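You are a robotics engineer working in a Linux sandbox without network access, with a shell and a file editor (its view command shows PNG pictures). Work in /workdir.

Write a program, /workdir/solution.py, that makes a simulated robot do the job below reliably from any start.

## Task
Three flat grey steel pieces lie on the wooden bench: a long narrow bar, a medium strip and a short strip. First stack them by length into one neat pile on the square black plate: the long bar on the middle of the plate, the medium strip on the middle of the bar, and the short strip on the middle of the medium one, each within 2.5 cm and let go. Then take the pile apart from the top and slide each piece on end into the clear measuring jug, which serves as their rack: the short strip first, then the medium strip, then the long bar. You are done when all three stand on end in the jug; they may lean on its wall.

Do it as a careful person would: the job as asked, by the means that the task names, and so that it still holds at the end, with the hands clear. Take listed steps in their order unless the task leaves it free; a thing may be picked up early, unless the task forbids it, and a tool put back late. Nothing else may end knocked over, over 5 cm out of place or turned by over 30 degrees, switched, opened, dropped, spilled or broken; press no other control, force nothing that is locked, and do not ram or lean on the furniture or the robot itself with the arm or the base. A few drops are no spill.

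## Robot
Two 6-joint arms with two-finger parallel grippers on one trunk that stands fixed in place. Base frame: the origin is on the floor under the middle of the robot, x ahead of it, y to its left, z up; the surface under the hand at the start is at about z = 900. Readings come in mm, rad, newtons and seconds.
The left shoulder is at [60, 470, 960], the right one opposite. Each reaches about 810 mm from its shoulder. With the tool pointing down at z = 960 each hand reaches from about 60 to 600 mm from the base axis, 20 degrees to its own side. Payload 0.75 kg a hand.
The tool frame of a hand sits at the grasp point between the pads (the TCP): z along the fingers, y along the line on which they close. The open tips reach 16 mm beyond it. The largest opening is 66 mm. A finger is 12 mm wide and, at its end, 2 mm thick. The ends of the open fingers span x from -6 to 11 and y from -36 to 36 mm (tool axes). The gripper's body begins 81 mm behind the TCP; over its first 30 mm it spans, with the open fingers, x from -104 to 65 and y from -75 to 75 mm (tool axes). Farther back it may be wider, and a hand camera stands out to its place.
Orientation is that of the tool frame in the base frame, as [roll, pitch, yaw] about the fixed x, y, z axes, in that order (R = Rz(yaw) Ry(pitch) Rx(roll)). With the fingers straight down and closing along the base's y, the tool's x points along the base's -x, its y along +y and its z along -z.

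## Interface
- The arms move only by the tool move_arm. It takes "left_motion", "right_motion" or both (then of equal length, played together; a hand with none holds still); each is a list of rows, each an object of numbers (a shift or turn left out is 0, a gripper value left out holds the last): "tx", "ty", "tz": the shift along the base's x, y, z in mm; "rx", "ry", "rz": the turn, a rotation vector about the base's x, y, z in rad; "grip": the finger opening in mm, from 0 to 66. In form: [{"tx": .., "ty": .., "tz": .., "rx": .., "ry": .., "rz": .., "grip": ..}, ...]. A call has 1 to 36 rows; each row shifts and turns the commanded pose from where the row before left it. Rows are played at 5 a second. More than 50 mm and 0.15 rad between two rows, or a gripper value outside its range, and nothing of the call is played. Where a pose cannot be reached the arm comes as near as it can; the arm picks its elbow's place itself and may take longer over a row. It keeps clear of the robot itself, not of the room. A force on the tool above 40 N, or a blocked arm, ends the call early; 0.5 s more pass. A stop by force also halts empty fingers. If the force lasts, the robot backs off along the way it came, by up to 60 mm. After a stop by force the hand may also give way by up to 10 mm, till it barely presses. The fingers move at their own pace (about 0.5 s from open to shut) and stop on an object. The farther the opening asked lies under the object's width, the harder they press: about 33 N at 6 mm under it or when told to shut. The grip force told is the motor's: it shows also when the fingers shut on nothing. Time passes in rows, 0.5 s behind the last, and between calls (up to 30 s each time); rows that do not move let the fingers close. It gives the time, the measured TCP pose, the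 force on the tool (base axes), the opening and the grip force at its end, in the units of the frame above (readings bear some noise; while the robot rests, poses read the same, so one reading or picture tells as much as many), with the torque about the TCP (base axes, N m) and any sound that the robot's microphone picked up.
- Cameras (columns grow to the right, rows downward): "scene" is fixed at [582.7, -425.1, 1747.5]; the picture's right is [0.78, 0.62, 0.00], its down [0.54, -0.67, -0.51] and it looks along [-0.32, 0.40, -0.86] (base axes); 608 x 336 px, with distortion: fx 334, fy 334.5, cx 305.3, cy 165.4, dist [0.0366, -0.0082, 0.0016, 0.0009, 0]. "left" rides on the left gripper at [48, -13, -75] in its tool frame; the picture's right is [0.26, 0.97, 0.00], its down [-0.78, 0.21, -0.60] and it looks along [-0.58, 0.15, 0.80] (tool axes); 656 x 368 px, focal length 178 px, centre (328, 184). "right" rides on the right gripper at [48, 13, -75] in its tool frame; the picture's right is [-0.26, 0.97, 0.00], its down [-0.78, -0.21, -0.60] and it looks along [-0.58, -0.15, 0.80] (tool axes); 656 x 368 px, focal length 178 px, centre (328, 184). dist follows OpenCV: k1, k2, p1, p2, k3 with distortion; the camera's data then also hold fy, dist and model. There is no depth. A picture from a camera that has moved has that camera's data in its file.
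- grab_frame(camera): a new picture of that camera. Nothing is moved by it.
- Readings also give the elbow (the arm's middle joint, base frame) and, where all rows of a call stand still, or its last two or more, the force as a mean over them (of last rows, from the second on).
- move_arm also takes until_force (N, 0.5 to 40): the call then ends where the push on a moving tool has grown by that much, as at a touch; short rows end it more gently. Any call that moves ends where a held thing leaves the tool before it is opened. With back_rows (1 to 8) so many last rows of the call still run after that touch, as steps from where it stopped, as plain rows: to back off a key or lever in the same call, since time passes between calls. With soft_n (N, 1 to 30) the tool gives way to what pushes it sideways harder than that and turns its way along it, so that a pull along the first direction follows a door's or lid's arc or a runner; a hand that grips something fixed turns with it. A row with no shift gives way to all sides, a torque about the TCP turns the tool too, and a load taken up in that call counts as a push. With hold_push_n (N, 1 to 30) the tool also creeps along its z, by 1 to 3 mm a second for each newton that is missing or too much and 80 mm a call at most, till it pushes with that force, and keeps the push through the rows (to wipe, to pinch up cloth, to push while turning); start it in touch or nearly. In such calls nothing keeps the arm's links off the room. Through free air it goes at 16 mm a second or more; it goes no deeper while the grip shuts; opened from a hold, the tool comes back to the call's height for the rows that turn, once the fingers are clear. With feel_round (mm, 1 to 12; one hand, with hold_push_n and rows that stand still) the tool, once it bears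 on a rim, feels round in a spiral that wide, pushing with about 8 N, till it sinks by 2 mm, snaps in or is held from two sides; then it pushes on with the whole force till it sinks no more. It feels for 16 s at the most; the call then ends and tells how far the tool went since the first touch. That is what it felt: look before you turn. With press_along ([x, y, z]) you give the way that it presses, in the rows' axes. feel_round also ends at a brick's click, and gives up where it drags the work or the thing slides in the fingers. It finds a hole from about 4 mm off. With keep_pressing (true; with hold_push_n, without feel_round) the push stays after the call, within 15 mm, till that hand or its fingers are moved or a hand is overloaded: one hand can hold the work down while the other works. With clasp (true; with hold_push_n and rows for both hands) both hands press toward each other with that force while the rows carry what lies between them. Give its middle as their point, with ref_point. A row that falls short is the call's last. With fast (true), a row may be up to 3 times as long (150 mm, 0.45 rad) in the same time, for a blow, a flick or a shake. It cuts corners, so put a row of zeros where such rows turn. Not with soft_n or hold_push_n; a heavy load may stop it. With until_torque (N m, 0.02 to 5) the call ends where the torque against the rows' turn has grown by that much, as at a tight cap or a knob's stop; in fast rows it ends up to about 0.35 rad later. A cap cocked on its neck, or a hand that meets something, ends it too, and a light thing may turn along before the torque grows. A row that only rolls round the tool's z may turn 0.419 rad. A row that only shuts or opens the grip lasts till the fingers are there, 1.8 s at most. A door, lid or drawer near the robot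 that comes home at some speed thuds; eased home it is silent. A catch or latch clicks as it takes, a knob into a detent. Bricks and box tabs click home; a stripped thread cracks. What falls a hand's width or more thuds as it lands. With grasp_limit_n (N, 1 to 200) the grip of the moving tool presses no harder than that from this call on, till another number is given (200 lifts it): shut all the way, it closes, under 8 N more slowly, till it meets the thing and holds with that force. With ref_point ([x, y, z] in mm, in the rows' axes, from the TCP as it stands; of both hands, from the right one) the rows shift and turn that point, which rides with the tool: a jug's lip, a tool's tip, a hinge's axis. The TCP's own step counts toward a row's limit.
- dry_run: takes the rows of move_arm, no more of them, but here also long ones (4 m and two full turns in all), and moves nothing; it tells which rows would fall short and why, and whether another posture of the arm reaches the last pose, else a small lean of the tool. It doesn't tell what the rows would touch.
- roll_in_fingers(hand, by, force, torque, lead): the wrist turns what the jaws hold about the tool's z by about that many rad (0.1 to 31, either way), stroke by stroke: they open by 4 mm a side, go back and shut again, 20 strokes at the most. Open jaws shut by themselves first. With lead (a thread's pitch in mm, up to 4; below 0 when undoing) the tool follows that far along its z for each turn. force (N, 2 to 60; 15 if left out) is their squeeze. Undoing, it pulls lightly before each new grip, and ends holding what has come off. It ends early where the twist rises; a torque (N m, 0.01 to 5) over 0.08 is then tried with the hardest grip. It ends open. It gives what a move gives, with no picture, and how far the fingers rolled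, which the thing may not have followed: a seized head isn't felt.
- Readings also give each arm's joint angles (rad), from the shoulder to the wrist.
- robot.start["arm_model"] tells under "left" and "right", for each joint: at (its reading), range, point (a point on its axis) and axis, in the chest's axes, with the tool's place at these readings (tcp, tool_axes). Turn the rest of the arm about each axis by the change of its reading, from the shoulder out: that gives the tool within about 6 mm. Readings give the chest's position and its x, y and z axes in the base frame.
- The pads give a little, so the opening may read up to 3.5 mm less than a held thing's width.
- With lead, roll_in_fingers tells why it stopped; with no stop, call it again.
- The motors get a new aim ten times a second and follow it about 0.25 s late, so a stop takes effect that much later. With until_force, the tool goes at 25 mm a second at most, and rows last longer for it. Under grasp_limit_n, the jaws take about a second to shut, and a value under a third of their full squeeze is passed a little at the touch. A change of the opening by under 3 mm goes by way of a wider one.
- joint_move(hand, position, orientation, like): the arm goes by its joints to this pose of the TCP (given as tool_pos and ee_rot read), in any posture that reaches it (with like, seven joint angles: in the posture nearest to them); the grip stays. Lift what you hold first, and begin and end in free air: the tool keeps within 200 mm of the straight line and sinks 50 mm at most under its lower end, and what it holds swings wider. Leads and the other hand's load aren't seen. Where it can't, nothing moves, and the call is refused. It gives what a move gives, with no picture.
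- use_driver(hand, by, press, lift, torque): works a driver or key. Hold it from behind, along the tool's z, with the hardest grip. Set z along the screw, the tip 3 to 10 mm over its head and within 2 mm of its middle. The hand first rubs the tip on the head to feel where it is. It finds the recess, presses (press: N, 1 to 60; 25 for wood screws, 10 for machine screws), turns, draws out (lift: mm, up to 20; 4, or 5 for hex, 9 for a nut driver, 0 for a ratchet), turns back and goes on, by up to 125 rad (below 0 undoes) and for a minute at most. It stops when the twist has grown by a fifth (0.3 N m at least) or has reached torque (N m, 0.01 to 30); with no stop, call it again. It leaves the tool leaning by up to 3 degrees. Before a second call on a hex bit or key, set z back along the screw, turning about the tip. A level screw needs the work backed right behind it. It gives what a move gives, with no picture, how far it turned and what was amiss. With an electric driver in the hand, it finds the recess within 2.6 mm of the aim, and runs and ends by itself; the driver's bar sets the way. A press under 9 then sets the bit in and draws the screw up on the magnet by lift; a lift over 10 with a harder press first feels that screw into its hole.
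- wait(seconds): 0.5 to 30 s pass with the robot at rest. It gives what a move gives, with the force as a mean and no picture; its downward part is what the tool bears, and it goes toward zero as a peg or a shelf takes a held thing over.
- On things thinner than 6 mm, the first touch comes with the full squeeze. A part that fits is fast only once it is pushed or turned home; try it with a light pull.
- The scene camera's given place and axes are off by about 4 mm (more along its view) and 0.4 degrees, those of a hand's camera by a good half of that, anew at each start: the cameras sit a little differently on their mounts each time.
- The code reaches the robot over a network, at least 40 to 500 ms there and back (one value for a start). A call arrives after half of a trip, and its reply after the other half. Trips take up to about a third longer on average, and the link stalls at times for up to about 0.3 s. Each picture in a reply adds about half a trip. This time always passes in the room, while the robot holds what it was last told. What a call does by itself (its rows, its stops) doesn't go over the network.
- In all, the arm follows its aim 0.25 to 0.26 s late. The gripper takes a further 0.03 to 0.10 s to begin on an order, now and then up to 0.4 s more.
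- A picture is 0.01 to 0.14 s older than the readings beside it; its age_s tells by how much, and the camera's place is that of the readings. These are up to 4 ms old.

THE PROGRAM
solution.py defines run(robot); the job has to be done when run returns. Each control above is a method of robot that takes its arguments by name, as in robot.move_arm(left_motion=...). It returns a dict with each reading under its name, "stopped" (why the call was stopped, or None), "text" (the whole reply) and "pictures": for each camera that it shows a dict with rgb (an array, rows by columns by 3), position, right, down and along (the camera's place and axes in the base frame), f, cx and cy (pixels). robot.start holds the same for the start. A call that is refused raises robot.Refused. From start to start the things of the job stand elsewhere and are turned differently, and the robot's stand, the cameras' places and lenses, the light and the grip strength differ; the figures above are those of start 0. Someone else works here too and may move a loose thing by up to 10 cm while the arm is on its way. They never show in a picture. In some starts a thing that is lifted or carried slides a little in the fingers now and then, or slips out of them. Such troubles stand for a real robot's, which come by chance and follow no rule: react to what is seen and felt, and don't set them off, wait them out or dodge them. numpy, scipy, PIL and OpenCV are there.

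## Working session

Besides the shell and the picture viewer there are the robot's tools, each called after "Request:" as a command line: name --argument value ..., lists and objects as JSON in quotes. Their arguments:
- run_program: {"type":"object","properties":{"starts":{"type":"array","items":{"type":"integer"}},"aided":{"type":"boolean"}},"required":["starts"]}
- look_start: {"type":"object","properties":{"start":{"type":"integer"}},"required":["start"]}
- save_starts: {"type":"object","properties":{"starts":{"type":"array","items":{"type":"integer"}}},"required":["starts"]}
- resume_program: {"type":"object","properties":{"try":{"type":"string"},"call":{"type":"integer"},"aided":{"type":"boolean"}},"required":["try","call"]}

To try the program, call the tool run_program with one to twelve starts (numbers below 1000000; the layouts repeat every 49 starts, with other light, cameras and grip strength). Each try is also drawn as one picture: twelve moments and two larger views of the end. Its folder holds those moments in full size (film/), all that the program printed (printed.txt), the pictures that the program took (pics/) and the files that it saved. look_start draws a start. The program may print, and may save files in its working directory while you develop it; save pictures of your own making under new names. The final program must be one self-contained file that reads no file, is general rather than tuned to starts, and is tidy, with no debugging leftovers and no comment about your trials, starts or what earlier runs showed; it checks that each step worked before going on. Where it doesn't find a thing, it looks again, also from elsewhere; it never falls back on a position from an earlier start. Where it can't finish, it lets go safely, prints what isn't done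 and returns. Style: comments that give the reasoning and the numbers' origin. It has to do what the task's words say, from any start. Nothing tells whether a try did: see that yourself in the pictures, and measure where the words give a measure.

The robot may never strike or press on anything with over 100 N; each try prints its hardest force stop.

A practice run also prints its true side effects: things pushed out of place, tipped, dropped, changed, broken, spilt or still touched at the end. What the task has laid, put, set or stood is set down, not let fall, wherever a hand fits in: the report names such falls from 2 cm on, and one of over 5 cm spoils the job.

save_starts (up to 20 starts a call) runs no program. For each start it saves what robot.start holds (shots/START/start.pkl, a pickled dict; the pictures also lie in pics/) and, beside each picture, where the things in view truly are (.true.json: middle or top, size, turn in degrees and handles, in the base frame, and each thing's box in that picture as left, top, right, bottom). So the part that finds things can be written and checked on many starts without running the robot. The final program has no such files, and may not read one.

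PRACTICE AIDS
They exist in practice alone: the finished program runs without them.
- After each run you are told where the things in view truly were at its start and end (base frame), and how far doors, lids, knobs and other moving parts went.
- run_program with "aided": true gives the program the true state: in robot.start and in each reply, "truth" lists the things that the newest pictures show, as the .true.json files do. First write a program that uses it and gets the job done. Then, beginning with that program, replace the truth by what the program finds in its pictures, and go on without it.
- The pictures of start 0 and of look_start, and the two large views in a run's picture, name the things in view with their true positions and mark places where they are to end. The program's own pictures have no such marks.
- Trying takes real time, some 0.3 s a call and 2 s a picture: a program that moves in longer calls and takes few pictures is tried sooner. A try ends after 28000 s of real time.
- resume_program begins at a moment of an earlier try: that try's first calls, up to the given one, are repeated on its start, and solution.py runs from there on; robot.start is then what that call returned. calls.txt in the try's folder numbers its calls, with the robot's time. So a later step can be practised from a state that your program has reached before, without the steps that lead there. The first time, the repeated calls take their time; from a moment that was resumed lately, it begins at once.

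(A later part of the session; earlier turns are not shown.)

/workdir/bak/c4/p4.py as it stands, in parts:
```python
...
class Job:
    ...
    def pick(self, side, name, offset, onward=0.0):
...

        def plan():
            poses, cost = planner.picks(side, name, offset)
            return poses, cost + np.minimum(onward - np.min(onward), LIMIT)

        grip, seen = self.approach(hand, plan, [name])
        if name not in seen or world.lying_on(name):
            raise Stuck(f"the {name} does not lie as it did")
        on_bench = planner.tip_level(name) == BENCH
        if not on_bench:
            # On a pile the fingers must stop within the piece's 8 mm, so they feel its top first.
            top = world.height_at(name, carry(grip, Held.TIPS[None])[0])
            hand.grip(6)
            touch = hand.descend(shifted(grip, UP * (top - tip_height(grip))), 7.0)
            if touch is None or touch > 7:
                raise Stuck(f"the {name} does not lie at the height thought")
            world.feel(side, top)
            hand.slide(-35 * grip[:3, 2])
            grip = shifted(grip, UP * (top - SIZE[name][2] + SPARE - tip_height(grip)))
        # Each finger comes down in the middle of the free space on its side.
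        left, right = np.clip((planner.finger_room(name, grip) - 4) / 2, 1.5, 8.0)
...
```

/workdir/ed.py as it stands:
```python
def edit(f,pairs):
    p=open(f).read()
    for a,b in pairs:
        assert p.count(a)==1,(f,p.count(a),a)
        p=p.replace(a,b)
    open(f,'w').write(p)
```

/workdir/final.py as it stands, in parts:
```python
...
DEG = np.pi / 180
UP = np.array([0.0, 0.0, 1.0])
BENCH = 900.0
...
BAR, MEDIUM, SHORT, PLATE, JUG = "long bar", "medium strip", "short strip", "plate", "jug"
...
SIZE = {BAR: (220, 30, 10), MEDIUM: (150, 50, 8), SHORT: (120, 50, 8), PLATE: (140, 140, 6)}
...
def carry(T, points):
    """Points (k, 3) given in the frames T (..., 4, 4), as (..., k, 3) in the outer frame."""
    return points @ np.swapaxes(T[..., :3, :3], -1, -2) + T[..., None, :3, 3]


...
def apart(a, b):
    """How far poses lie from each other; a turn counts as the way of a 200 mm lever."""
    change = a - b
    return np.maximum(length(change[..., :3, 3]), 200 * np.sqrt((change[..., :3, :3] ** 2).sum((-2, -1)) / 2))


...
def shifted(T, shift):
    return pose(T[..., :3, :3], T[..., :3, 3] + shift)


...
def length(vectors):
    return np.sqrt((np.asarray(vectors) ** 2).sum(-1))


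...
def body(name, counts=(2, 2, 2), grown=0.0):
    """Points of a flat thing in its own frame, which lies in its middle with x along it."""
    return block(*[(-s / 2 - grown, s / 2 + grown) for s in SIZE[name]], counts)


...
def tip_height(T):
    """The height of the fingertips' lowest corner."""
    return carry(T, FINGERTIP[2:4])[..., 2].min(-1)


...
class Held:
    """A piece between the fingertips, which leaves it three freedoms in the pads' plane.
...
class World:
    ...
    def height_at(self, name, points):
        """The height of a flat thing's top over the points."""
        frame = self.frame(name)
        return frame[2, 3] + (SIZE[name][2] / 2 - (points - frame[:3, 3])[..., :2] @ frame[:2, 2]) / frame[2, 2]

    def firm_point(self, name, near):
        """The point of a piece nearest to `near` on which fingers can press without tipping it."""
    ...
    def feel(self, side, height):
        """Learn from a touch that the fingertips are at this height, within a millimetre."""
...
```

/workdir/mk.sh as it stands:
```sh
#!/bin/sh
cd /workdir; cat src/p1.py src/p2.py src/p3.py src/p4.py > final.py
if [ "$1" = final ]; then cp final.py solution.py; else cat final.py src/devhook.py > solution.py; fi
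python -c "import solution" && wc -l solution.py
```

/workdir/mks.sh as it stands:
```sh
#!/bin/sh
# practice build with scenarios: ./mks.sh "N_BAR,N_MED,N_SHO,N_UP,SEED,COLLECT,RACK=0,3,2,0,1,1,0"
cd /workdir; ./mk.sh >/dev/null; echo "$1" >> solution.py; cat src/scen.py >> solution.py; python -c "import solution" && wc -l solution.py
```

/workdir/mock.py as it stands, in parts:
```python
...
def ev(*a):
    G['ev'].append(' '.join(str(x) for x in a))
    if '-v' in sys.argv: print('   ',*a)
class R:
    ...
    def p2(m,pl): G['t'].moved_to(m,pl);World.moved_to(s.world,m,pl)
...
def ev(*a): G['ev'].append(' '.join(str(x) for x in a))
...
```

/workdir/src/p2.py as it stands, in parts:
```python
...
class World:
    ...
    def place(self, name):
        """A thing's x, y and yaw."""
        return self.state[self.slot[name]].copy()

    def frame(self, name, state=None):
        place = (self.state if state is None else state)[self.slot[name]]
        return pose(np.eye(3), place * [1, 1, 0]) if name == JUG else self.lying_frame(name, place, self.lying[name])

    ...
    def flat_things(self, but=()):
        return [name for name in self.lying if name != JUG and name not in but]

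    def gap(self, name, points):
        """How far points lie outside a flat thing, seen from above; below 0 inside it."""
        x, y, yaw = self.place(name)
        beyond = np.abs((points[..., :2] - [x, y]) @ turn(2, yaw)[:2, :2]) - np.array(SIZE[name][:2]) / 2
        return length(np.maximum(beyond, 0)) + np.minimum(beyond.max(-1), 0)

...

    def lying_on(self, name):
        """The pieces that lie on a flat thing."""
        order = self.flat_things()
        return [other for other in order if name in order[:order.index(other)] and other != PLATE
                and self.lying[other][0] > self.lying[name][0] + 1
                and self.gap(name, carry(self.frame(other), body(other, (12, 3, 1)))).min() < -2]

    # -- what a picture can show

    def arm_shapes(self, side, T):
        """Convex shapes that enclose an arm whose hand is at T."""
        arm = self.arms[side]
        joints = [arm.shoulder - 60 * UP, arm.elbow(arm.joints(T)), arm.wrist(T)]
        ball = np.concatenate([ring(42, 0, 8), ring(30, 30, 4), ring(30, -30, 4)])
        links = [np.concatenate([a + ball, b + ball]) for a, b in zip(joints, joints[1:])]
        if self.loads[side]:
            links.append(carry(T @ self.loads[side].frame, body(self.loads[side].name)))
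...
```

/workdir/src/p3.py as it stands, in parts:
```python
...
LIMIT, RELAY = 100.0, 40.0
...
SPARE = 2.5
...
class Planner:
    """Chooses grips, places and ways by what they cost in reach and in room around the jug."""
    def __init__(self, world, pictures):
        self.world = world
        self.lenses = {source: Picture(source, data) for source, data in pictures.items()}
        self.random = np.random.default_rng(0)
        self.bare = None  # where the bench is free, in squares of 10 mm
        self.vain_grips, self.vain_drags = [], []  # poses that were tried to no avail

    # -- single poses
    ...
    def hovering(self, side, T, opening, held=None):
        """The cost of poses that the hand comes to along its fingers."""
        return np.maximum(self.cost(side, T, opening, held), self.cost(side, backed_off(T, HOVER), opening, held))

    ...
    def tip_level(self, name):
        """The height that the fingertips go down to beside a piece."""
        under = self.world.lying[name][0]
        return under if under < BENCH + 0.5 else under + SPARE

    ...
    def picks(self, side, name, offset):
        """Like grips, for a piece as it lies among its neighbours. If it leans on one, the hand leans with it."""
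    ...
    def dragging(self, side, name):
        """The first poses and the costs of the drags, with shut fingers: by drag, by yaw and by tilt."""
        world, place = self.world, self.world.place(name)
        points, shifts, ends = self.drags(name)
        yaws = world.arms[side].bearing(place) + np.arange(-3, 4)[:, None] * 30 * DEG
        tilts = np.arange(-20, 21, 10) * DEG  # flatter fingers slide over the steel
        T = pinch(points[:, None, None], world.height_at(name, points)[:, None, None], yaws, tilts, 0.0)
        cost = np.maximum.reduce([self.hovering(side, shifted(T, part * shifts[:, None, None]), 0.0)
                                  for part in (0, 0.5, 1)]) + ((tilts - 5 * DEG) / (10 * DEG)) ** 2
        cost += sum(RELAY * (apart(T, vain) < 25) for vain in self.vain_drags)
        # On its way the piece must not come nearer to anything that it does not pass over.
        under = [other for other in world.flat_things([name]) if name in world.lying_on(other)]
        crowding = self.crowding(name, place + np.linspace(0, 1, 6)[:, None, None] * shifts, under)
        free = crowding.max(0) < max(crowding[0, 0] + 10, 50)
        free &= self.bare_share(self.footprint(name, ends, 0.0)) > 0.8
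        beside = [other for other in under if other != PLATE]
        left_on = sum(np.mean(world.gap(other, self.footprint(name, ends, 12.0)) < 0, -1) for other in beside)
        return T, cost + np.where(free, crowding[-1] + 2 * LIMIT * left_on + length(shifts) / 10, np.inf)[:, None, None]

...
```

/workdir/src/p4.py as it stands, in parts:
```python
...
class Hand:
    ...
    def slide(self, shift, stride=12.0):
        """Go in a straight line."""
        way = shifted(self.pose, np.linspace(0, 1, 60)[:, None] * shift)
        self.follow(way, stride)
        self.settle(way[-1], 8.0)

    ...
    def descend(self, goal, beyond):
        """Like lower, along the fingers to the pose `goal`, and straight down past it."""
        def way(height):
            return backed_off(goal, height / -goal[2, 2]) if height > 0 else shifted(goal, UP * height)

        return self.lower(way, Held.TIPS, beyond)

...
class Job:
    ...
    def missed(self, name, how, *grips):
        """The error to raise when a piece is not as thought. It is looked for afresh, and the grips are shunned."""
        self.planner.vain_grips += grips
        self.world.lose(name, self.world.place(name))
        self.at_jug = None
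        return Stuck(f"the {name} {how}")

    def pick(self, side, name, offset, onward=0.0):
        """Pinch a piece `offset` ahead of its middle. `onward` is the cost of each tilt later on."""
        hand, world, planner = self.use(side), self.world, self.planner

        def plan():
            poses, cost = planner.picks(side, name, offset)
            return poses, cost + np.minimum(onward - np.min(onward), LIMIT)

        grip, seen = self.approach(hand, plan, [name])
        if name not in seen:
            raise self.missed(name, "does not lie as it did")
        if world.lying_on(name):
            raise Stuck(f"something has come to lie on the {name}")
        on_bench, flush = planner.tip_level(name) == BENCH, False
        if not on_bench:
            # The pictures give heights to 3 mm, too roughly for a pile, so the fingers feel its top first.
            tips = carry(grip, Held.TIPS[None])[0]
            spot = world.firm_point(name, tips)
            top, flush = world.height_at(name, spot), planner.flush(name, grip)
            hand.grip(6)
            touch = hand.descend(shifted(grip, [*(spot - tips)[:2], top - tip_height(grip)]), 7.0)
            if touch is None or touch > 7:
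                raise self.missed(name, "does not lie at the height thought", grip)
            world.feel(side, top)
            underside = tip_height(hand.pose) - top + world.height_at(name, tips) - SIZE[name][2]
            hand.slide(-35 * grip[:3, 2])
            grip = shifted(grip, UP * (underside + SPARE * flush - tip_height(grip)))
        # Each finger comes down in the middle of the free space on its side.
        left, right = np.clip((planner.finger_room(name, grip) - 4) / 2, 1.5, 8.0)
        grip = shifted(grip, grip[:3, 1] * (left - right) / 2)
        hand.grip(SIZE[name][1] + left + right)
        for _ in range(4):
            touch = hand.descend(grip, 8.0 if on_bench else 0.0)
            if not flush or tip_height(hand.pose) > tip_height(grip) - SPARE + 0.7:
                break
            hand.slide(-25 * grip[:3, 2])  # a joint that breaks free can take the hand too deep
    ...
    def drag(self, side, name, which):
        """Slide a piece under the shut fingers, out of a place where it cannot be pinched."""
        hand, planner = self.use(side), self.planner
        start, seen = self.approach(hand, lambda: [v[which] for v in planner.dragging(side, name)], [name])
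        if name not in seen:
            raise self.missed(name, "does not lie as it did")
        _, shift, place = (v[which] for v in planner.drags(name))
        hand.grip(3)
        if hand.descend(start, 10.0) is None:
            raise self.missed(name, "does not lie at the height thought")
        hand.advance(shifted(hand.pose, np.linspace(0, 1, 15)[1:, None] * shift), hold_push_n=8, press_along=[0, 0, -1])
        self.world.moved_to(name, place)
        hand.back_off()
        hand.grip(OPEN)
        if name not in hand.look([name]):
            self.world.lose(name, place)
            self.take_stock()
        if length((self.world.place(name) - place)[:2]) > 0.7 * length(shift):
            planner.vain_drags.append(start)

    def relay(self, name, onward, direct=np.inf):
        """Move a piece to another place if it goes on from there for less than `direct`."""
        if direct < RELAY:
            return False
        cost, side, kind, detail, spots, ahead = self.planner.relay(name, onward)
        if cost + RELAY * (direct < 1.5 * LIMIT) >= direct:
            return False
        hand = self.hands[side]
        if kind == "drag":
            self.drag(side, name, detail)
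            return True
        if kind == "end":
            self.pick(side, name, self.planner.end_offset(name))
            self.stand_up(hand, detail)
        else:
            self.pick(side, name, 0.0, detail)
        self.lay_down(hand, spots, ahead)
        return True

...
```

Request:
run_program --starts '[9,25,30,35,40,47,13,6]' --aided true

```text
start 9: the program ran to its end; ended at 431 s after 346 calls; force stops 0; side effects: none; picture: runs/041_start9/film.png
truly, at the start (base frame, mm): sawn flat bar middle [640.0, -218.0, 905.0], turned 180.0 degrees; scaly cover plate middle [443.0, -94.0, 903.0], turned 165.0 degrees; long butt strip middle [541.0, -281.0, 904.0], turned 180.0 degrees; short butt strip middle [553.0, 220.0, 904.0], turned 180.0 degrees; water jug middle [372.0, 123.0, 972.0], turned 65.0 degrees
truly, at the end (base frame, mm): sawn flat bar middle [444.0, -93.0, 911.0], turned 161.0 degrees; scaly cover plate middle [443.0, -94.0, 903.0], turned 165.0 degrees; long butt strip middle [438.0, -93.0, 920.0], turned 165.0 degrees; short butt strip middle [466.0, -38.0, 910.0], turned 158.0 degrees
truly, parts that move: vice jaw slides from 0 (shut) to 80 (open) mm: -0 at the start, -0 to -0 on the way, -0 at the end
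[123] Trying again: TEST 1 medium strip side -23 along -21 yaw -9.
[183] Trying again: TEST 2 medium strip side -36 along -11 yaw 51.
[381] Trying again: TEST 3 short strip side 18 along 17 yaw 15.
[400] Trying again: the right hand cannot get to its place.
[411] Trying again: the right hand cannot get to its place.
[415] Trying again: the right hand cannot get to its place.
[419] Trying again: the right hand cannot get to its place.
[423] Trying again: the right hand cannot get to its place.
[427] Given up: the right hand cannot get to its place. Not done: building the pile, standing the short strip in the jug, standing the medium strip in the jug, standing the long bar in the jug.
END ('lon', 0, 906.0, 217) ('med', 0, 916.0, 215) ('sho', 0, 906.0, 178)
calls 346 looks 44 cpu 35

start 25: the program ran to its end; ended at 718 s after 514 calls; force stops 0; side effects: none; picture: runs/041_start25/film.png
truly, at the start (base frame, mm): sawn flat bar middle [439.0, -81.0, 905.0], turned -180.0 degrees; scaly cover plate middle [406.0, 40.0, 903.0], turned -18.0 degrees; long butt strip middle [349.0, -206.0, 904.0], turned -180.0 degrees; short butt strip middle [531.0, 341.0, 904.0], turned -180.0 degrees; jug top [341.0, 288.0, 904.0], turned -100.0 degrees; water jug middle [338.0, 274.0, 972.0], turned -100.0 degrees
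truly, at the end (base frame, mm): sawn flat bar middle [404.0, 40.0, 911.0], turned -35.0 degrees; scaly cover plate middle [406.0, 39.0, 903.0], turned -18.0 degrees; long butt strip middle [403.0, 41.0, 920.0], turned -35.0 degrees; short butt strip middle [407.0, 39.0, 928.0], turned 145.0 degrees; water jug middle [338.0, 274.0, 972.0], turned -100.0 degrees
truly, parts that move: vice jaw slides from 0 (shut) to 80 (open) mm: -0 at the start, -0 to -0 on the way, -0 at the end; vice screw bar turns from 0 (shut) to 200 (open) degrees: -0 at the start, -0 to -0 on the way, -0 at the end
[124] Trying again: TEST 1 medium strip side 18 along 3 yaw -3.
[205] Trying again: the medium strip has slipped out of the fingers.
[261] Trying again: the medium strip was missed by the fingers.
[554] Trying again: TEST 2 short strip side -39 along -88 yaw -31.
[602] Trying again: TEST 3 short strip side 31 along -17 yaw -16.
[680] Trying again: TEST 4 short strip side 0 along 3 yaw 0.
[706] Done: the pile was built, and all three pieces stand in the jug.
END ('lon', 0, 906.0, 256) ('med', 0, 916.0, 255) ('sho', 0, 924.0, 257)
calls 514 looks 57 cpu 33

start 30: the program ran to its end; ended at 677 s after 433 calls; force stops 0; side effects: none; picture: runs/041_start30/film.png
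truly, at the start (base frame, mm): sawn flat bar middle [544.0, -132.0, 905.0], turned -180.0 degrees; scaly cover plate middle [513.0, 51.0, 903.0], turned -107.0 degrees; long butt strip middle [486.0, -199.0, 904.0], turned -180.0 degrees; short butt strip middle [520.0, 406.0, 904.0], turned -180.0 degrees; water jug middle [472.0, 234.0, 972.0], turned -17.0 degrees
truly, at the end (base frame, mm): sawn flat bar middle [515.0, 52.0, 911.0], turned 162.0 degrees; scaly cover plate middle [513.0, 51.0, 903.0], turned -107.0 degrees; long butt strip middle [518.0, 57.0, 920.0], turned -19.0 degrees; short butt strip middle [516.0, 50.0, 928.0], turned 167.0 degrees; jug top [458.0, 238.0, 904.0], turned -17.0 degrees; vice jaw middle [255.0, 770.0, 970.0], slid to -0.0 (shut 0.0, open 80.0); vice screw bar middle [180.0, 770.0, 946.0], turned to -0.0 degrees (shut 0.0, open 200.0); water jug middle [472.0, 234.0, 972.0], turned -17.0 degrees
truly, parts that move: vice jaw slides from 0 (shut) to 80 (open) mm: -0 at the start, -0 to -0 on the way, -0 at the end; vice screw bar turns from 0 (shut) to 200 (open) degrees: -0 at the start, -0 to -0 on the way, -0 at the end; right fitting bench drawer slides from 0 (shut) to 415 (open) mm: 0 at the start, 0 to 0 on the way, 0 at the end
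[253] Trying again: the medium strip has slipped out of the fingers.
[301] Trying again: TEST 1 medium strip side -15 along -17 yaw -6.
[441] Trying again: TEST 2 short strip side 33 along -26 yaw 16.
[542] Trying again: TEST 3 short strip side -45 along -15 yaw 1.
[624] Trying again: TEST 4 short strip side -1 along 0 yaw 1.
[666] Done: the pile was built, and all three pieces stand in the jug.
END ('lon', 0, 906.0, 194) ('med', 0, 916.0, 190) ('sho', 0, 924.0, 196)
calls 433 looks 49 cpu 36

start 35: the program ran to its end; ended at 565 s after 444 calls; force stops 0; side effects: none; picture: runs/041_start35/film.png
truly, at the start (base frame, mm): sawn flat bar middle [393.0, -145.0, 905.0], turned 180.0 degrees; scaly cover plate middle [468.0, -28.0, 903.0], turned -13.0 degrees; long butt strip middle [553.0, -258.0, 904.0], turned 180.0 degrees; short butt strip middle [476.0, 374.0, 904.0], turned 180.0 degrees; water jug middle [505.0, 237.0, 972.0], turned 12.0 degrees; left fitting bench drawer middle [499.0, 329.0, 778.0], slid to 0.0 (shut 0.0, open 415.0)
truly, at the end (base frame, mm): sawn flat bar middle [470.0, -31.0, 911.0], turned -85.0 degrees; scaly cover plate middle [468.0, -28.0, 903.0], turned -13.0 degrees; long butt strip middle [473.0, -28.0, 920.0], turned -85.0 degrees; short butt strip middle [475.0, -25.0, 928.0], turned 95.0 degrees; vice jaw middle [305.0, 620.0, 970.0], slid to -0.0 (shut 0.0, open 80.0); vice screw bar middle [230.0, 620.0, 946.0], turned to -0.0 degrees (shut 0.0, open 200.0); water jug middle [505.0, 237.0, 972.0], turned 12.0 degrees
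truly, parts that move: left fitting bench drawer slides from 0 (shut) to 415 (open) mm: 0 at the start, 0 to 0 on the way, 0 at the end; vice jaw slides from 0 (shut) to 80 (open) mm: -0 at the start, -0 to -0 on the way, -0 at the end; vice screw bar turns from 0 (shut) to 200 (open) degrees: -0 at the start, -0 to -0 on the way, -0 at the end; right fitting bench drawer slides from 0 (shut) to 415 (open) mm: 0 at the start, 0 to 0 on the way, 0 at the end
[135] Trying again: TEST 1 medium strip side 16 along -30 yaw 9.
[220] Trying again: TEST 2 medium strip side 30 along 20 yaw -2.
[317] Trying again: the short strip does not lie as it did.
[359] Trying again: TEST 3 short strip side 36 along 29 yaw 11.
[420] Trying again: TEST 4 short strip side 28 along -36 yaw -9.
[473] Trying again: the short strip has slipped out of the fingers.
[555] Done: the pile was built, and all three pieces stand in the jug.
END ('lon', 0, 906.0, 265) ('med', 0, 916.0, 262) ('sho', 0, 924.0, 259)
calls 444 looks 51 cpu 28

start 40: the program ran to its end; ended at 408 s after 331 calls; force stops 0; side effects: none; picture: runs/041_start40/film.png
truly, at the start (base frame, mm): sawn flat bar middle [446.0, -281.0, 905.0], turned 180.0 degrees; scaly cover plate middle [360.0, -147.0, 903.0], turned 12.0 degrees; long butt strip middle [424.0, -367.0, 904.0], turned 180.0 degrees; short butt strip middle [384.0, 250.0, 904.0], turned 180.0 degrees; jug top [443.0, 123.0, 904.0], turned -108.0 degrees; water jug middle [439.0, 109.0, 972.0], turned -108.0 degrees
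truly, at the end (base frame, mm): sawn flat bar middle [357.0, -146.0, 911.0], turned -54.0 degrees; scaly cover plate middle [360.0, -147.0, 903.0], turned 12.0 degrees; long butt strip middle [357.0, -146.0, 920.0], turned -54.0 degrees; short butt strip middle [359.0, -149.0, 928.0], turned 126.0 degrees; jug top [443.0, 123.0, 904.0], turned -108.0 degrees
truly, parts that move: vice jaw slides from 0 (shut) to 80 (open) mm: -0 at the start, -0 to -0 on the way, -0 at the end; vice screw bar turns from 0 (shut) to 200 (open) degrees: -0 at the start, -0 to -0 on the way, -0 at the end
[116] Trying again: the medium strip has slipped out of the fingers.
[170] Trying again: TEST 1 medium strip side 13 along 22 yaw 3.
[274] Trying again: TEST 2 short strip side -18 along 14 yaw 14.
[328] Trying again: the short strip has slipped out of the fingers.
[380] Trying again: TEST 3 short strip side 1 along -3 yaw -1.
[399] Done: the pile was built, and all three pieces stand in the jug.
END ('lon', 0, 906.0, 282) ('med', 0, 916.0, 282) ('sho', 0, 924.0, 284)
calls 331 looks 39 cpu 20

start 47: the program ran to its end; ended at 601 s after 394 calls; force stops 0; side effects: none; picture: runs/041_start47/film.png
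truly, at the start (base frame, mm): sawn flat bar middle [423.0, -190.0, 905.0], turned 180.0 degrees; scaly cover plate middle [446.0, -57.0, 903.0], turned -14.0 degrees; long butt strip middle [479.0, -303.0, 904.0], turned 180.0 degrees; short butt strip middle [436.0, 326.0, 904.0], turned 180.0 degrees; water jug middle [529.0, 193.0, 972.0], turned 82.0 degrees
truly, at the end (base frame, mm): sawn flat bar middle [448.0, -52.0, 911.0], turned -80.0 degrees; scaly cover plate middle [446.0, -57.0, 903.0], turned -14.0 degrees; long butt strip middle [449.0, -57.0, 920.0], turned -82.0 degrees; short butt strip middle [449.0, -56.0, 928.0], turned -83.0 degrees; jug top [527.0, 179.0, 904.0], turned 82.0 degrees
truly, parts that move: vice jaw slides from 0 (shut) to 80 (open) mm: -0 at the start, -0 to -0 on the way, -0 at the end; left fitting bench drawer slides from 0 (shut) to 415 (open) mm: 0 at the start, 0 to 0 on the way, 0 at the end; right fitting bench drawer slides from 0 (shut) to 415 (open) mm: 0 at the start, 0 to 0 on the way, 0 at the end; vice screw bar turns from 0 (shut) to 200 (open) degrees: -0 at the start, -0 to -0 on the way, -0 at the end
[144] Trying again: TEST 1 medium strip side 24 along 34 yaw -11.
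[242] Trying again: TEST 2 medium strip side 29 along -20 yaw -56.
[366] Trying again: the short strip has slipped out of the fingers.
[476] Trying again: TEST 3 short strip side -25 along -42 yaw 1.
[566] Trying again: TEST 4 short strip side 1 along 2 yaw -3.
[590] Done: the pile was built, and all three pieces stand in the jug.
END ('lon', 0, 906.0, 243) ('med', 0, 916.0, 248) ('sho', 0, 924.0, 247)
calls 394 looks 43 cpu 27

start 13: the program ran to its end; ended at 536 s after 387 calls; force stops 0; side effects: none; picture: runs/041_start13/film.png
truly, at the start (base frame, mm): sawn flat bar middle [496.0, -238.0, 905.0], turned -180.0 degrees; scaly cover plate middle [436.0, -73.0, 903.0], turned -138.0 degrees; long butt strip middle [379.0, -389.0, 904.0], turned -180.0 degrees; short butt strip middle [453.0, 253.0, 904.0], turned -180.0 degrees; jug top [451.0, 115.0, 904.0], turned 176.0 degrees; water jug middle [436.0, 116.0, 972.0], turned 176.0 degrees; right fitting bench drawer middle [498.0, -179.0, 778.0], slid to 0.0 (shut 0.0, open 415.0)
truly, at the end (base frame, mm): sawn flat bar middle [438.0, -74.0, 911.0], turned 156.0 degrees; scaly cover plate middle [436.0, -73.0, 903.0], turned -138.0 degrees; long butt strip middle [440.0, -69.0, 920.0], turned 154.0 degrees; short butt strip middle [440.0, -70.0, 928.0], turned 155.0 degrees
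truly, parts that move: right fitting bench drawer slides from 0 (shut) to 415 (open) mm: 0 at the start, 0 to 0 on the way, 0 at the end; left fitting bench drawer slides from 0 (shut) to 415 (open) mm: 0 at the start, 0 to 0 on the way, 0 at the end; vice jaw slides from 0 (shut) to 80 (open) mm: -0 at the start, -0 to -0 on the way, -0 at the end; vice screw bar turns from 0 (shut) to 200 (open) degrees: -0 at the start, -0 to -0 on the way, -0 at the end
[130] Trying again: TEST 1 medium strip side -25 along -3 yaw -11.
[198] Trying again: TEST 2 medium strip side 31 along -33 yaw -58.
[320] Trying again: TEST 3 short strip side 19 along -33 yaw -5.
[400] Trying again: TEST 4 short strip side -36 along -46 yaw 15.
[455] Trying again: TEST 5 short strip side 3 along -17 yaw 3.
[527] Done: the pile was built, and all three pieces stand in the jug.
END ('lon', 0, 906.0, 189) ('med', 0, 916.0, 184) ('sho', 0, 924.0, 185)
calls 387 looks 44 cpu 28

start 6: the program ran to its end; ended at 794 s after 527 calls; force stops 0; side effects: none; picture: runs/041_start6/film.png
truly, at the start (base frame, mm): sawn flat bar middle [335.0, -123.0, 905.0], turned 180.0 degrees; scaly cover plate middle [483.0, 38.0, 903.0], turned -9.0 degrees; long butt strip middle [430.0, -230.0, 904.0], turned 180.0 degrees; short butt strip middle [407.0, 307.0, 904.0], turned 180.0 degrees; jug top [420.0, 198.0, 904.0], turned 0.0 degrees; water jug middle [435.0, 198.0, 972.0], turned 0.0 degrees
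truly, at the end (base frame, mm): sawn flat bar middle [483.0, 53.0, 911.0], turned -5.0 degrees; scaly cover plate middle [483.0, 40.0, 903.0], turned -9.0 degrees; long butt strip middle [484.0, 52.0, 920.0], turned -4.0 degrees; short butt strip middle [491.0, 51.0, 928.0], turned 176.0 degrees; water jug middle [435.0, 198.0, 972.0], turned 0.0 degrees
truly, parts that move: vice jaw slides from 0 (shut) to 80 (open) mm: -0 at the start, -0 to -0 on the way, -0 at the end; vice screw bar turns from 0 (shut) to 200 (open) degrees: -0 at the start, -0 to -0 on the way, -0 at the end
[255] Trying again: TEST 1 medium strip side -38 along -29 yaw -2.
[327] Trying again: the medium strip was missed by the fingers.
[431] Trying again: TEST 2 medium strip side -37 along -34 yaw -3.
[564] Trying again: TEST 3 short strip side 14 along 17 yaw 8.
[662] Trying again: TEST 4 short strip side -45 along -29 yaw -47.
[747] Trying again: TEST 5 short strip side -2 along 10 yaw -0.
[784] Done: the pile was built, and all three pieces stand in the jug.
END ('lon', 0, 906.0, 157) ('med', 0, 916.0, 159) ('sho', 0, 924.0, 163)
calls 527 looks 58 cpu 50
```

```bash
cd /workdir; export OMP_NUM_THREADS=1; mkdir -p bak/c11b; cp src/*.py bak/c11b/; grep -n "TEST 3" -A22 runs/041_start9/log.txt | cut -c1-250; grep -h "heap\|drag " runs/041_start*/log.txt | cut -c1-120
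```

```text
149:[312   381] PRINT Trying again: TEST 3 short strip side 18 along 17 yaw 15.
150-[312   381] free_hands 
151-[313   382]   grip (66.0,) -> 65.6
152-[314   383]   grip (66.0,) -> 65.7
153-[314   383] take_stock 
154-[317   390]   travel right [ 300. -560. 1180.] yt[-21.  11.] off [ 0.3 -0.3  1.8] room 556 el 79
155-[318   390]   look#36 scene cam [0.1 0.  0.3] conf jug,lon,med,pla sho=0.41 seen jug,lon,med,pla pla[ 1.7 -0.4  0. ] jug[ 1.1  0.6 -0. ] lon[ 1.8 -1.1  0.2] med[ 1.8 -0.5  0.3] H2 0.2s
156-[321   397]   travel right [ 360. -180. 1130.] yt[79. 10.] off [ 0.5 -1.4 -0.5] room 221 el 57
157-[322   397]   look#37 right cam [ 0.9 -0.6 -0.3] conf f,jug,lon,med sho=0.46 seen  pla[ 1.6 -0.4  0. ] jug[ 1.1  0.6 -0. ] lon[ 1.6 -1.2  0.5] med[ 1.8 -1.1  0.2] H2 0.3s
158-[325   400]   travel right [ 440.  -90. 1050.] yt[80. 30.] off [-0.4  0.5 -1. ] room 123 el 58
159-[326   400]   look#38 right cam [-0.  -0.3  0.1] conf f,jug,lon,med sho=0.29 seen  pla[ 1.6 -0.5  0. ] jug[ 1.1  0.6 -0. ] lon[ 1.7 -1.3  0.5] med[ 1.8 -1.2  0.3] H2 0.3s
160-[326   400]   heap short strip 3.04/3 [466.2 -36.9 157.9] [906.  -0.  -0.]
161-[326   400]   untangle {'short strip'} pla[ 1.6 -0.5  0. ] jug[ 1.1  0.6 -0. ] lon[ 1.7 -1.3  0.5] med[ 1.8 -1.2  0.3] sho[ 0.2  1.1 -0.1]
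162-[326   400] STOCK pla[ 1.6 -0.5  0. ] jug[ 1.1  0.6 -0. ] lon[ 1.7 -1.3  0.5] med[ 1.8 -1.2  0.3] sho[ 0.2  1.1 -0.1]
163-[326   400]   relay? short strip ['251.81', 'right', 'middle', '']
164-[326   400] pick  right short strip 0.00 
165-[326   400] PRINT Trying again: the right hand cannot get to its place.
166-[326   400] free_hands 
167-[327   404]   grip (66.0,) -> 65.6
168-[328   405]   grip (66.0,) -> 65.7
169-[328   405] take_stock 
170-[331   411]   travel right [ 300. -560. 1180.] yt[-21.  11.] off [-0.3 -0.3 -2.1] room 556 el 80
171-[332   411]   look#39 scene cam [ 0.1 -0.   0.2] conf jug,lon,med,pla,sho  seen jug,lon,med,pla,sho pla[ 1.6 -0.4  0. ] jug[ 1.   0.6 -0. ] lon[ 1.9 -1.   0.3] med[ 1.5 -0.6  0.3] sho[0.4 0.9 0.2] H2 0.1s
[113   153]   heap medium strip 3.14/3 [ 420.7 -101.3  147.3] [912.5   1.9 -12.2]
[160   219]   heap medium strip 3.21/3 [424.1 -21.  107.7] [911.5  -6.3   5.3]
[249   344]   heap medium strip 1.24/3 [437.6 -31.9 156.1] [906.  -0.  -0.]
[249   344]   heap short strip 2.92/3 [418.5 -45.7 152.4] [924.  -0.   0.]
[339   476]   heap short strip 2.65/3 [420.1 -59.  156.2] [924.  -0.   0.]
[108   158]   heap medium strip 3.42/3 [370.3  46.1  77.5] [911.7   0.  -14.2]
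[156   229]   heap medium strip 2.78/3 [363.2  54.3  79. ] [911.   -0.  -12.5]
[203   299]   heap medium strip 3.26/3 [384.   44.2  78. ] [906.   0.  -0.]
[203   299] drag  left medium strip 3
[226   337] drag  left medium strip 6
[451   625]   heap short strip 3.40/3 [409.6  93.1 135.2] [913.1  -4.4  21.5]
[509   706]   heap short strip 2.11/3 [400.4  37.3 146. ] [924.  -0.   0.]
[220   337]   heap medium strip 3.25/3 [487.6  23.5 161.2] [911.7   0.  -14.2]
[310   466]   heap short strip 3.74/3 [503.6 117.6 163.9] [906.   0.   0.]
[310   466] drag  left short strip 32
[372   577]   heap short strip 2.87/3 [480.9  -2.9 165.6] [906.  -0.  -0.]
[421   649]   heap short strip 1.61/3 [518.2  55.1 165. ] [924.  -0.   0.]
[428   666]   heap short strip 1.76/4 [511.3  45.8 166.3] [924.  -0.  -0.]
[121   166]   heap medium strip 3.17/3 [463.7 -69.2 104.4] [916.  -0.   0.]
[181   250]   heap medium strip 3.15/3 [439.4 -13.6  96.1] [911.3   0.  -13.3]
[283   381]   heap short strip 3.13/3 [426.   -8.5  98.9] [914.8  -5.5 -23. ]
[332   439]   heap short strip 2.99/3 [434.  -70.4  95.7] [915.6   0.  -23.9]
[377   495]   heap medium strip 1.59/3 [471.  -69.3  94.4] [916.   0.   0.]
[377   495]   heap short strip 2.54/3 [466.3 -62.5  93.1] [924.  -0.   0.]
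[101   135]   heap medium strip 3.22/3 [ 394.7 -195.6   95.7] [916.   0.   0.]
[149   192]   heap medium strip 3.19/3 [ 321.9 -145.8  126.3] [912.6  -0.5 -15.9]
[236   296]   heap short strip 2.47/3 [ 363.2 -127.   140.7] [924.   0.  -0.]
[279   346]   heap short strip 2.41/3 [ 349.9 -160.5  103.1] [924.   0.   0.]
[326   399]   heap short strip 2.45/3 [ 359.  -150.4  126.2] [924.  -0.   0.]
[106   169]   heap medium strip 3.30/3 [405.4 -28.6  99.1] [911.3   0.  -13.3]
[175   267]   heap medium strip 3.49/3 [408.4 -77.5  40.3] [912.4   6.3  -3.6]
[331   500]   heap short strip 2.81/3 [499.1 -94.8 107.4] [915.5   4.4  27.4]
[331   500] drag  right short strip 14
[389   590]   heap short strip 2.05/3 [452.  -56.4  98.5] [924.  -0.   0.]
[203   280]   heap medium strip 2.41/3 [446.4  -7.    3.4] [909.3   2.2   9.5]
[251   355]   heap medium strip 3.29/3 [445.9  12.9  -3.5] [906.  -0.   0.]
[251   355] drag  left medium strip 15
[320   454]   heap medium strip 3.43/3 [440.6  16.6 172. ] [911.3   0.  -13.3]
[409   588]   heap short strip 1.56/3 [500.8  58.9   5.8] [924.   0.  -0.]
[416   604]   heap short strip 2.11/4 [498.9  61.3   4.4] [924.  -0.   0.]
[468   687]   heap short strip 2.96/3 [444.1  -3.5 141.3] [914.5   8.6 -14.5]
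[522   784]   heap short strip 2.05/3 [487.2  48.2  -3. ] [924.  -0.  -0.]
[110   144]   heap medium strip 3.09/3 [ 418.6 -110.5  153.9] [913.9   1.9 -13.6]
[157   202]   heap medium strip 3.18/3 [ 435.5 -152.    56.8] [910.1   7.9   0. ]
[326   400]   heap short strip 3.04/3 [466.2 -36.9 157.9] [906.  -0.  -0.]
```

```bash
cd /workdir; export OMP_NUM_THREADS=1; python - <<'E'
from ed import edit
edit('src/p4.py',[
('''        if cost + RELAY * (direct < 1.5 * LIMIT) >= direct:
''','''        if min(cost, direct) > 2 * LIMIT:  # it may be hemmed in, so a neighbour has to give way
            if any(self.relay(other, lambda spots: 0.0, 1.5 * LIMIT) for other in self.world.neighbours(name)):
                return True
        if cost + RELAY * (direct < 1.5 * LIMIT) >= direct:
''')])
edit('src/p2.py',[
('''    # -- what a picture can show
''','''    def neighbours(self, name):
        """The pieces that lie within a finger's room of this one, and under no other."""
        points = carry(self.frame(name), body(name, (12, 3, 1)))
        return [other for other in self.flat_things([PLATE, name])
                if self.gap(other, points).min() < 12 and not self.lying_on(other)]

    # -- what a picture can show
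''')])
E
./mk.sh; (timeout 570 python mock.py 0 48 2 -2 -n -j > dev/o0.txt 2>&1 & (for s in 17 34 39; do python mock.py $s $s 1 -n -j; done; timeout 480 python mock.py 1 48 2 -2 -n -j) > dev/o1.txt 2>&1; wait); cat dev/o0.txt dev/o1.txt | cut -c1-200
```

```text
2385 solution.py
6 ok picks 9 calls 215 room -29 relay/pick z933 w6 t45 strain 123 pick/slide/follow 18s 
34 ok picks 9 calls 226 room 33  strain 156 relay/pick 17s drag
36 ok picks 8 calls 201 room -1 relay/pick/slide/follow z952 w6 t37 strain 0  10s drag
34 FAIL picks 11 calls 126 room 48  strain 3  23s  the left hand cannot get to its place. the left hand cannot get to its place.
      JUMBLE short strip [511.6  -8.8 111.4] side -43 [917.1   3.6  22. ]
      pick l sho mid [511.6  -8.8 111.4] 278
      PRINT Given up: the left hand cannot get to its place. Not done: building the pile, standing the short strip in the jug, standing the medium strip in the jug, standing the long bar in the jug.
9 FAIL picks 6 calls 412 room 34  strain 21  67s drag much keeps going wrong. Not done: building the pile, standing the short strip in the jug, standing the medium strip in the jug, standing the long 
      JUMBLE short strip [430.9 -40.3 -19.3] side 47 [915.    1.8 -24.5]
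      drag right short strip 30
      PRINT Given up: too much keeps going wrong. Not done: building the pile, standing the short strip in the jug, standing the medium strip in the jug, standing the long bar in the jug.
17 FAIL picks 7 calls 50 room 55  strain 0  23s  the left hand cannot get to its place. the left hand cannot get to its place.
      JUMBLE long bar [575.1 -37.4 105.4] side 68 [906.  -0.   0.]
      pick l lon end [575.1 -37.4 105.4] 251
      PRINT Given up: the left hand cannot get to its place. Not done: building the pile, standing the short strip in the jug, standing the medium strip in the jug, standing the long bar in the jug.
```

```bash
cd /workdir; export OMP_NUM_THREADS=1; python - <<'E'
from ed import edit
s=open('src/p4.py').read()
a=s.index("        on_bench, flush = planner.tip_level(name) == BENCH, False");b=s.index("        # Each finger comes down in the middle")
s=s[:a]+'''        on_bench = planner.tip_level(name) == BENCH
        flush = not on_bench and planner.flush(name, grip)
        if not on_bench:
            grip = shifted(grip, UP * (self.sound(hand, name, grip) + SPARE * flush - tip_height(grip)))
'''+s[b:]
s=s.replace('''    def pick(self, side, name, offset, onward=0.0):
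''','''    def sound(self, hand, name, grip):
        """The height of a piece's underside at a grip.

        The pictures give heights to 3 mm, too roughly for a pile, so the fingers feel its top.
        """
        world, tips = self.world, carry(grip, Held.TIPS[None])[0]
        spot = world.firm_point(name, tips)
        top, underside = world.height_at(name, spot), world.height_at(name, tips) - SIZE[name][2]
        goal = shifted(grip, [*(spot - tips)[:2], top - tip_height(grip)])
        if np.diff(self.planner.hovering(hand.side, np.array([grip, goal]), 6.0)) > RELAY:
            return underside  # that spot is too near the jug, or too far out
        hand.grip(6)
        touch = hand.descend(goal, 7.0)
        if touch is None or touch > 7:
            raise self.missed(name, "does not lie at the height thought", grip)
        world.feel(hand.side, top)
        underside += tip_height(hand.pose) - top
        hand.slide(-35 * grip[:3, 2])
        return underside

    def pick(self, side, name, offset, onward=0.0):
''')
open('src/p4.py','w').write(s)
E
./mk.sh; (python mock.py 9 9 2 -n -j -v | cut -c1-150 | head -30 > dev/o0.txt &  for s in 6 34 36; do python mock.py $s $s 2 -n -j; done; wait; cat dev/o0.txt)
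```

```text
2395 solution.py
9 FAIL picks 6 calls 412 room 34  strain 21  69s drag much keeps going wrong. Not done: building the pile, standing the short strip in the jug, standi
      pick r lon mid [ 640. -218.  180.] 33
      JUMBLE long bar [452.  -75.1  59.3] side -21 [906.  -0.  -0.]
      PRINT Trying again: the long bar has slipped out of the fingers.
      pick r lon mid [452.  -75.1  59.3] 0
      pick r med mid [ 541. -281.  180.] 0
      JUMBLE medium strip [465.9 -90.1 -15.6] side 11 [916.   0.   0.]
      PRINT Trying again: the medium strip has slipped out of the fingers.
      pick r med mid [465.9 -90.1 -15.6] 4
      pick l sho mid [553. 220. 180.] 2
      pick l sho mid [530. 230. -60.] 0
      JUMBLE short strip [430.9 -40.3 -19.3] side 47 [915.    1.8 -24.5]
      PRINT Trying again: the short strip has slipped out of the fingers.
      drag right medium strip 16
      drag right short strip 3
      drag right short strip 33
      drag right short strip 30
      drag right short strip 33
      drag right short strip 30
      drag right short strip 33
      drag right short strip 30
      drag right short strip 33
      drag right short strip 30
      drag right short strip 33
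      drag right short strip 30
      drag right short strip 33
      drag right short strip 30
      drag right short strip 33
      drag right short strip 30
      drag right short strip 33
```

```bash
cd /workdir; export OMP_NUM_THREADS=1; python - <<'E'
from ed import edit
edit('src/p2.py',[
('''        order = self.flat_things()
        return [other for other in order if name in order[:order.index(other)] and other != PLATE
                and self.lying[other][0] > self.lying[name][0] + 1
                and self.gap(name, carry(self.frame(other), body(other, (12, 3, 1)))).min() < -2]
''','''        order = self.flat_things()
        later = {other: carry(self.frame(other), body(other, (12, 3, 1)))
                 for other in order if name in order[:order.index(other)] and other != PLATE}
        return [other for other, points in later.items()
                if ((self.gap(name, points) < 0) & (points[:, 2] > self.height_at(name, points))).any()]
''')])
edit('src/p4.py',[
('''        hand.grip(3)
''','''        planner.past_drags.append(start)
        hand.grip(3)
'''),
('''        if length((self.world.place(name) - place)[:2]) > 0.7 * length(shift):
            planner.vain_drags.append(start)
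''','')])
edit('src/p3.py',[
("        self.vain_grips, self.vain_drags = [], []  # poses that were tried to no avail\n","        self.vain_grips, self.past_drags = [], []  # poses from which a second try promises little\n"),
("(apart(T, vain) < 25) for vain in self.vain_drags)","(apart(T, past) < 25) for past in self.past_drags)")])
E
./mk.sh; (python mock.py 9 9 2 -n -j -v | cut -c1-150 | tail -n +12 | head -20 > dev/o0.txt &  python mock.py 34 34 1 -n -j; wait; cat dev/o0.txt)
```

```text
2395 solution.py
34 FAIL picks 11 calls 126 room 48  strain 3  24s  the left hand cannot get to its place. the left hand cannot get to its place.
      JUMBLE short strip [511.6  -8.8 111.4] side -43 [917.1   3.6  22. ]
      pick l sho mid [511.6  -8.8 111.4] 278
      PRINT Given up: the left hand cannot get to its place. Not done: building the pile, standing the short strip in the jug, standing the medium strip in the jug, standing the long bar in the jug.
      JUMBLE short strip [430.9 -40.3 -19.3] side 47 [915.    1.8 -24.5]
      PRINT Trying again: the short strip has slipped out of the fingers.
      drag right long bar 20
      drag right short strip 3
      drag right short strip 33
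      drag right short strip 30
      drag right short strip 24
      drag right short strip 27
      drag right short strip 24
      drag right short strip 12
      drag right short strip 33
      drag right short strip 30
      drag right short strip 33
      drag right short strip 30
      drag right short strip 24
      drag right short strip 27
      drag right short strip 24
      drag right short strip 12
      drag right short strip 0
      drag right short strip 12
```

```bash
cd /workdir; export OMP_NUM_THREADS=1; cat > t55.py <<'E'
import sys;sys.argv=['m','9','9','2','-n','-j','-v']
src=open('mock.py').read().split("if __name__=='__main__':")
exec(src[0])
_rl=Planner.relay
def rl(s,n,on):
    r=_rl(s,n,on);w=s.world;ev('relay',n,'%.0f'%r[0],r[1],r[2],'min ahead %.0f'%r[5].min(),'picks',[int(s.picks(h,n,0.)[1].min()) for h in w.arms],{k[:3]:(w.place(k)*[1,1,1/DEG],w.lying[k]*[1,1/DEG,1/DEG],[x[:3] for x in w.lying_on(k)]) for k in w.flat_things([PLATE])});return r
Planner.relay=rl
HANDLINGS=12
exec("if 1:"+src[1])
E
python t55.py | sed 's/array//g' | cut -c1-330 | tail -n +14
```

```text
      pick l sho mid [530. 230. -60.] 0
      JUMBLE short strip [430.9 -40.3 -19.3] side 47 [915.    1.8 -24.5]
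      PRINT Trying again: the short strip has slipped out of the fingers.
      relay short strip 245 right drag min ahead 4 picks [414, 2022] {'lon': (([443., -94., -18.]), ([906.,  -0.,  -0.]), []), 'med': (([443., -94., -18.]), ([916.,   0.,   0.]), ['sho']), 'sho': (([430.9, -40.3, -19.3]), ([915. ,   1.8, -24.5]), [])}
      relay long bar 52 right drag min ahead 0 picks [317, 201] {'lon': (([443., -94., -18.]), ([906.,  -0.,  -0.]), []), 'med': (([443., -94., -18.]), ([916.,   0.,   0.]), ['sho']), 'sho': (([430.9, -40.3, -19.3]), ([915. ,   1.8, -24.5]), [])}
      drag right long bar 20
      relay short strip 52 right drag min ahead 0 picks [309, 462] {'med': (([443., -94., -18.]), ([906.,  -0.,   0.]), ['sho']), 'sho': (([430.9, -40.3, -19.3]), ([910. ,   0.8, -10.9]), []), 'lon': (([ 405.9, -208.1,  -18. ]), ([900.,   0.,   0.]), [])}
      drag right short strip 3
      relay short strip 68 right drag min ahead 0 picks [275, 1930] {'med': (([443., -94., -18.]), ([906.,  -0.,   0.]), []), 'lon': (([ 405.9, -208.1,  -18. ]), ([900.,   0.,   0.]), []), 'sho': (([466.9, -22.9, -19.3]), ([905.1,   0.8, -10.6]), [])}
      drag right short strip 33
      relay short strip 69 right drag min ahead 0 picks [294, 963] {'med': (([443., -94., -18.]), ([906.,  -0.,   0.]), []), 'lon': (([ 405.9, -208.1,  -18. ]), ([900.,   0.,   0.]), []), 'sho': (([429.2,  -9.7, -19.3]), ([904.6,   0.8,  -9.6]), [])}
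      drag right short strip 30
      relay short strip 70 right drag min ahead 0 picks [275, 1930] {'med': (([443., -94., -18.]), ([906.,  -0.,   0.]), []), 'lon': (([ 405.9, -208.1,  -18. ]), ([900.,   0.,   0.]), []), 'sho': (([466.9, -22.9, -19.3]), ([905.1,   0.8, -10.6]), [])}
      drag right short strip 24
      relay short strip 65 right drag min ahead 0 picks [180, 2040] {'med': (([443., -94., -18.]), ([906.,  -0.,   0.]), []), 'lon': (([ 405.9, -208.1,  -18. ]), ([900.,   0.,   0.]), []), 'sho': (([504.7, -36.1, -19.3]), ([905.3,   0. , -13.3]), [])}
      drag right short strip 27
      PRINT Given up: too much keeps going wrong. Not done: building the pile, standing the short strip in the jug, standing the medium strip in the jug, standing the long bar in the jug.
```

```bash
cd /workdir; export OMP_NUM_THREADS=1; python - <<'E'
from ed import edit
edit('src/p2.py',[
("        later = {other: carry(self.frame(other), body(other, (12, 3, 1)))\n                 for other","        undersides = {other: carry(self.frame(other), body(other, (12, 3, 1)))\n                      for other"),
("in later.items()","in undersides.items()"),
("(points[:, 2] > self.height_at(name, points))).any()]","(points[:, 2] > self.height_at(name, points) - 3)).any()]")])
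E
./mk.sh; (timeout 560 python mock.py 0 48 3 -2 -n -j > dev/o0.txt 2>&1 & (python mock.py 9 9 2 -n -j; timeout 480 python mock.py 1 48 3 -2 -n -j) > dev/o1.txt 2>&1; wait); cat dev/o0.txt dev/o1.txt | cut -c1-200; ./mks.sh "N_BAR,N_MED,N_SHO,N_UP,SEED,COLLECT,RACK=1,1,1,2,3,0,3"
```

```text
2395 solution.py
6 FAIL picks 8 calls 72 room 50  strain 0  10s  the left hand cannot get to its place. the left hand cannot get to its place.
      JUMBLE long bar [490.  121.8  -1.5] side 84 [903.9  -1.1  -8.1]
      pick l lon mid [490.  121.8  -1.5] 363
      PRINT Given up: the left hand cannot get to its place. Not done: building the pile, standing the short strip in the jug, standing the medium strip in the jug, standing the long bar in the jug.
5 ok picks 6 calls 152 room 3 pick/sound/slide/follow z951 w6 t45 strain 7  9s drag
13 FAIL picks 11 calls 150 room 1 relay/drag z934 w3 t20 strain 34  21s drag the right hand cannot get to its place. the right hand cannot get to its place.
      JUMBLE short strip [514.2 -46.  -14.1] side 56 [912.2  -3.2 -22.2]
      pick r sho mid [553.  -55.8 -14.1] 176
      PRINT Given up: the right hand cannot get to its place. Not done: building the pile, standing the short strip in the jug, standing the medium strip in the jug, standing the long bar in the jug.
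27 ok picks 9 calls 229 room 2 relay/drag z932 w3 t-20 strain 48  13s drag
2451 solution.py
```

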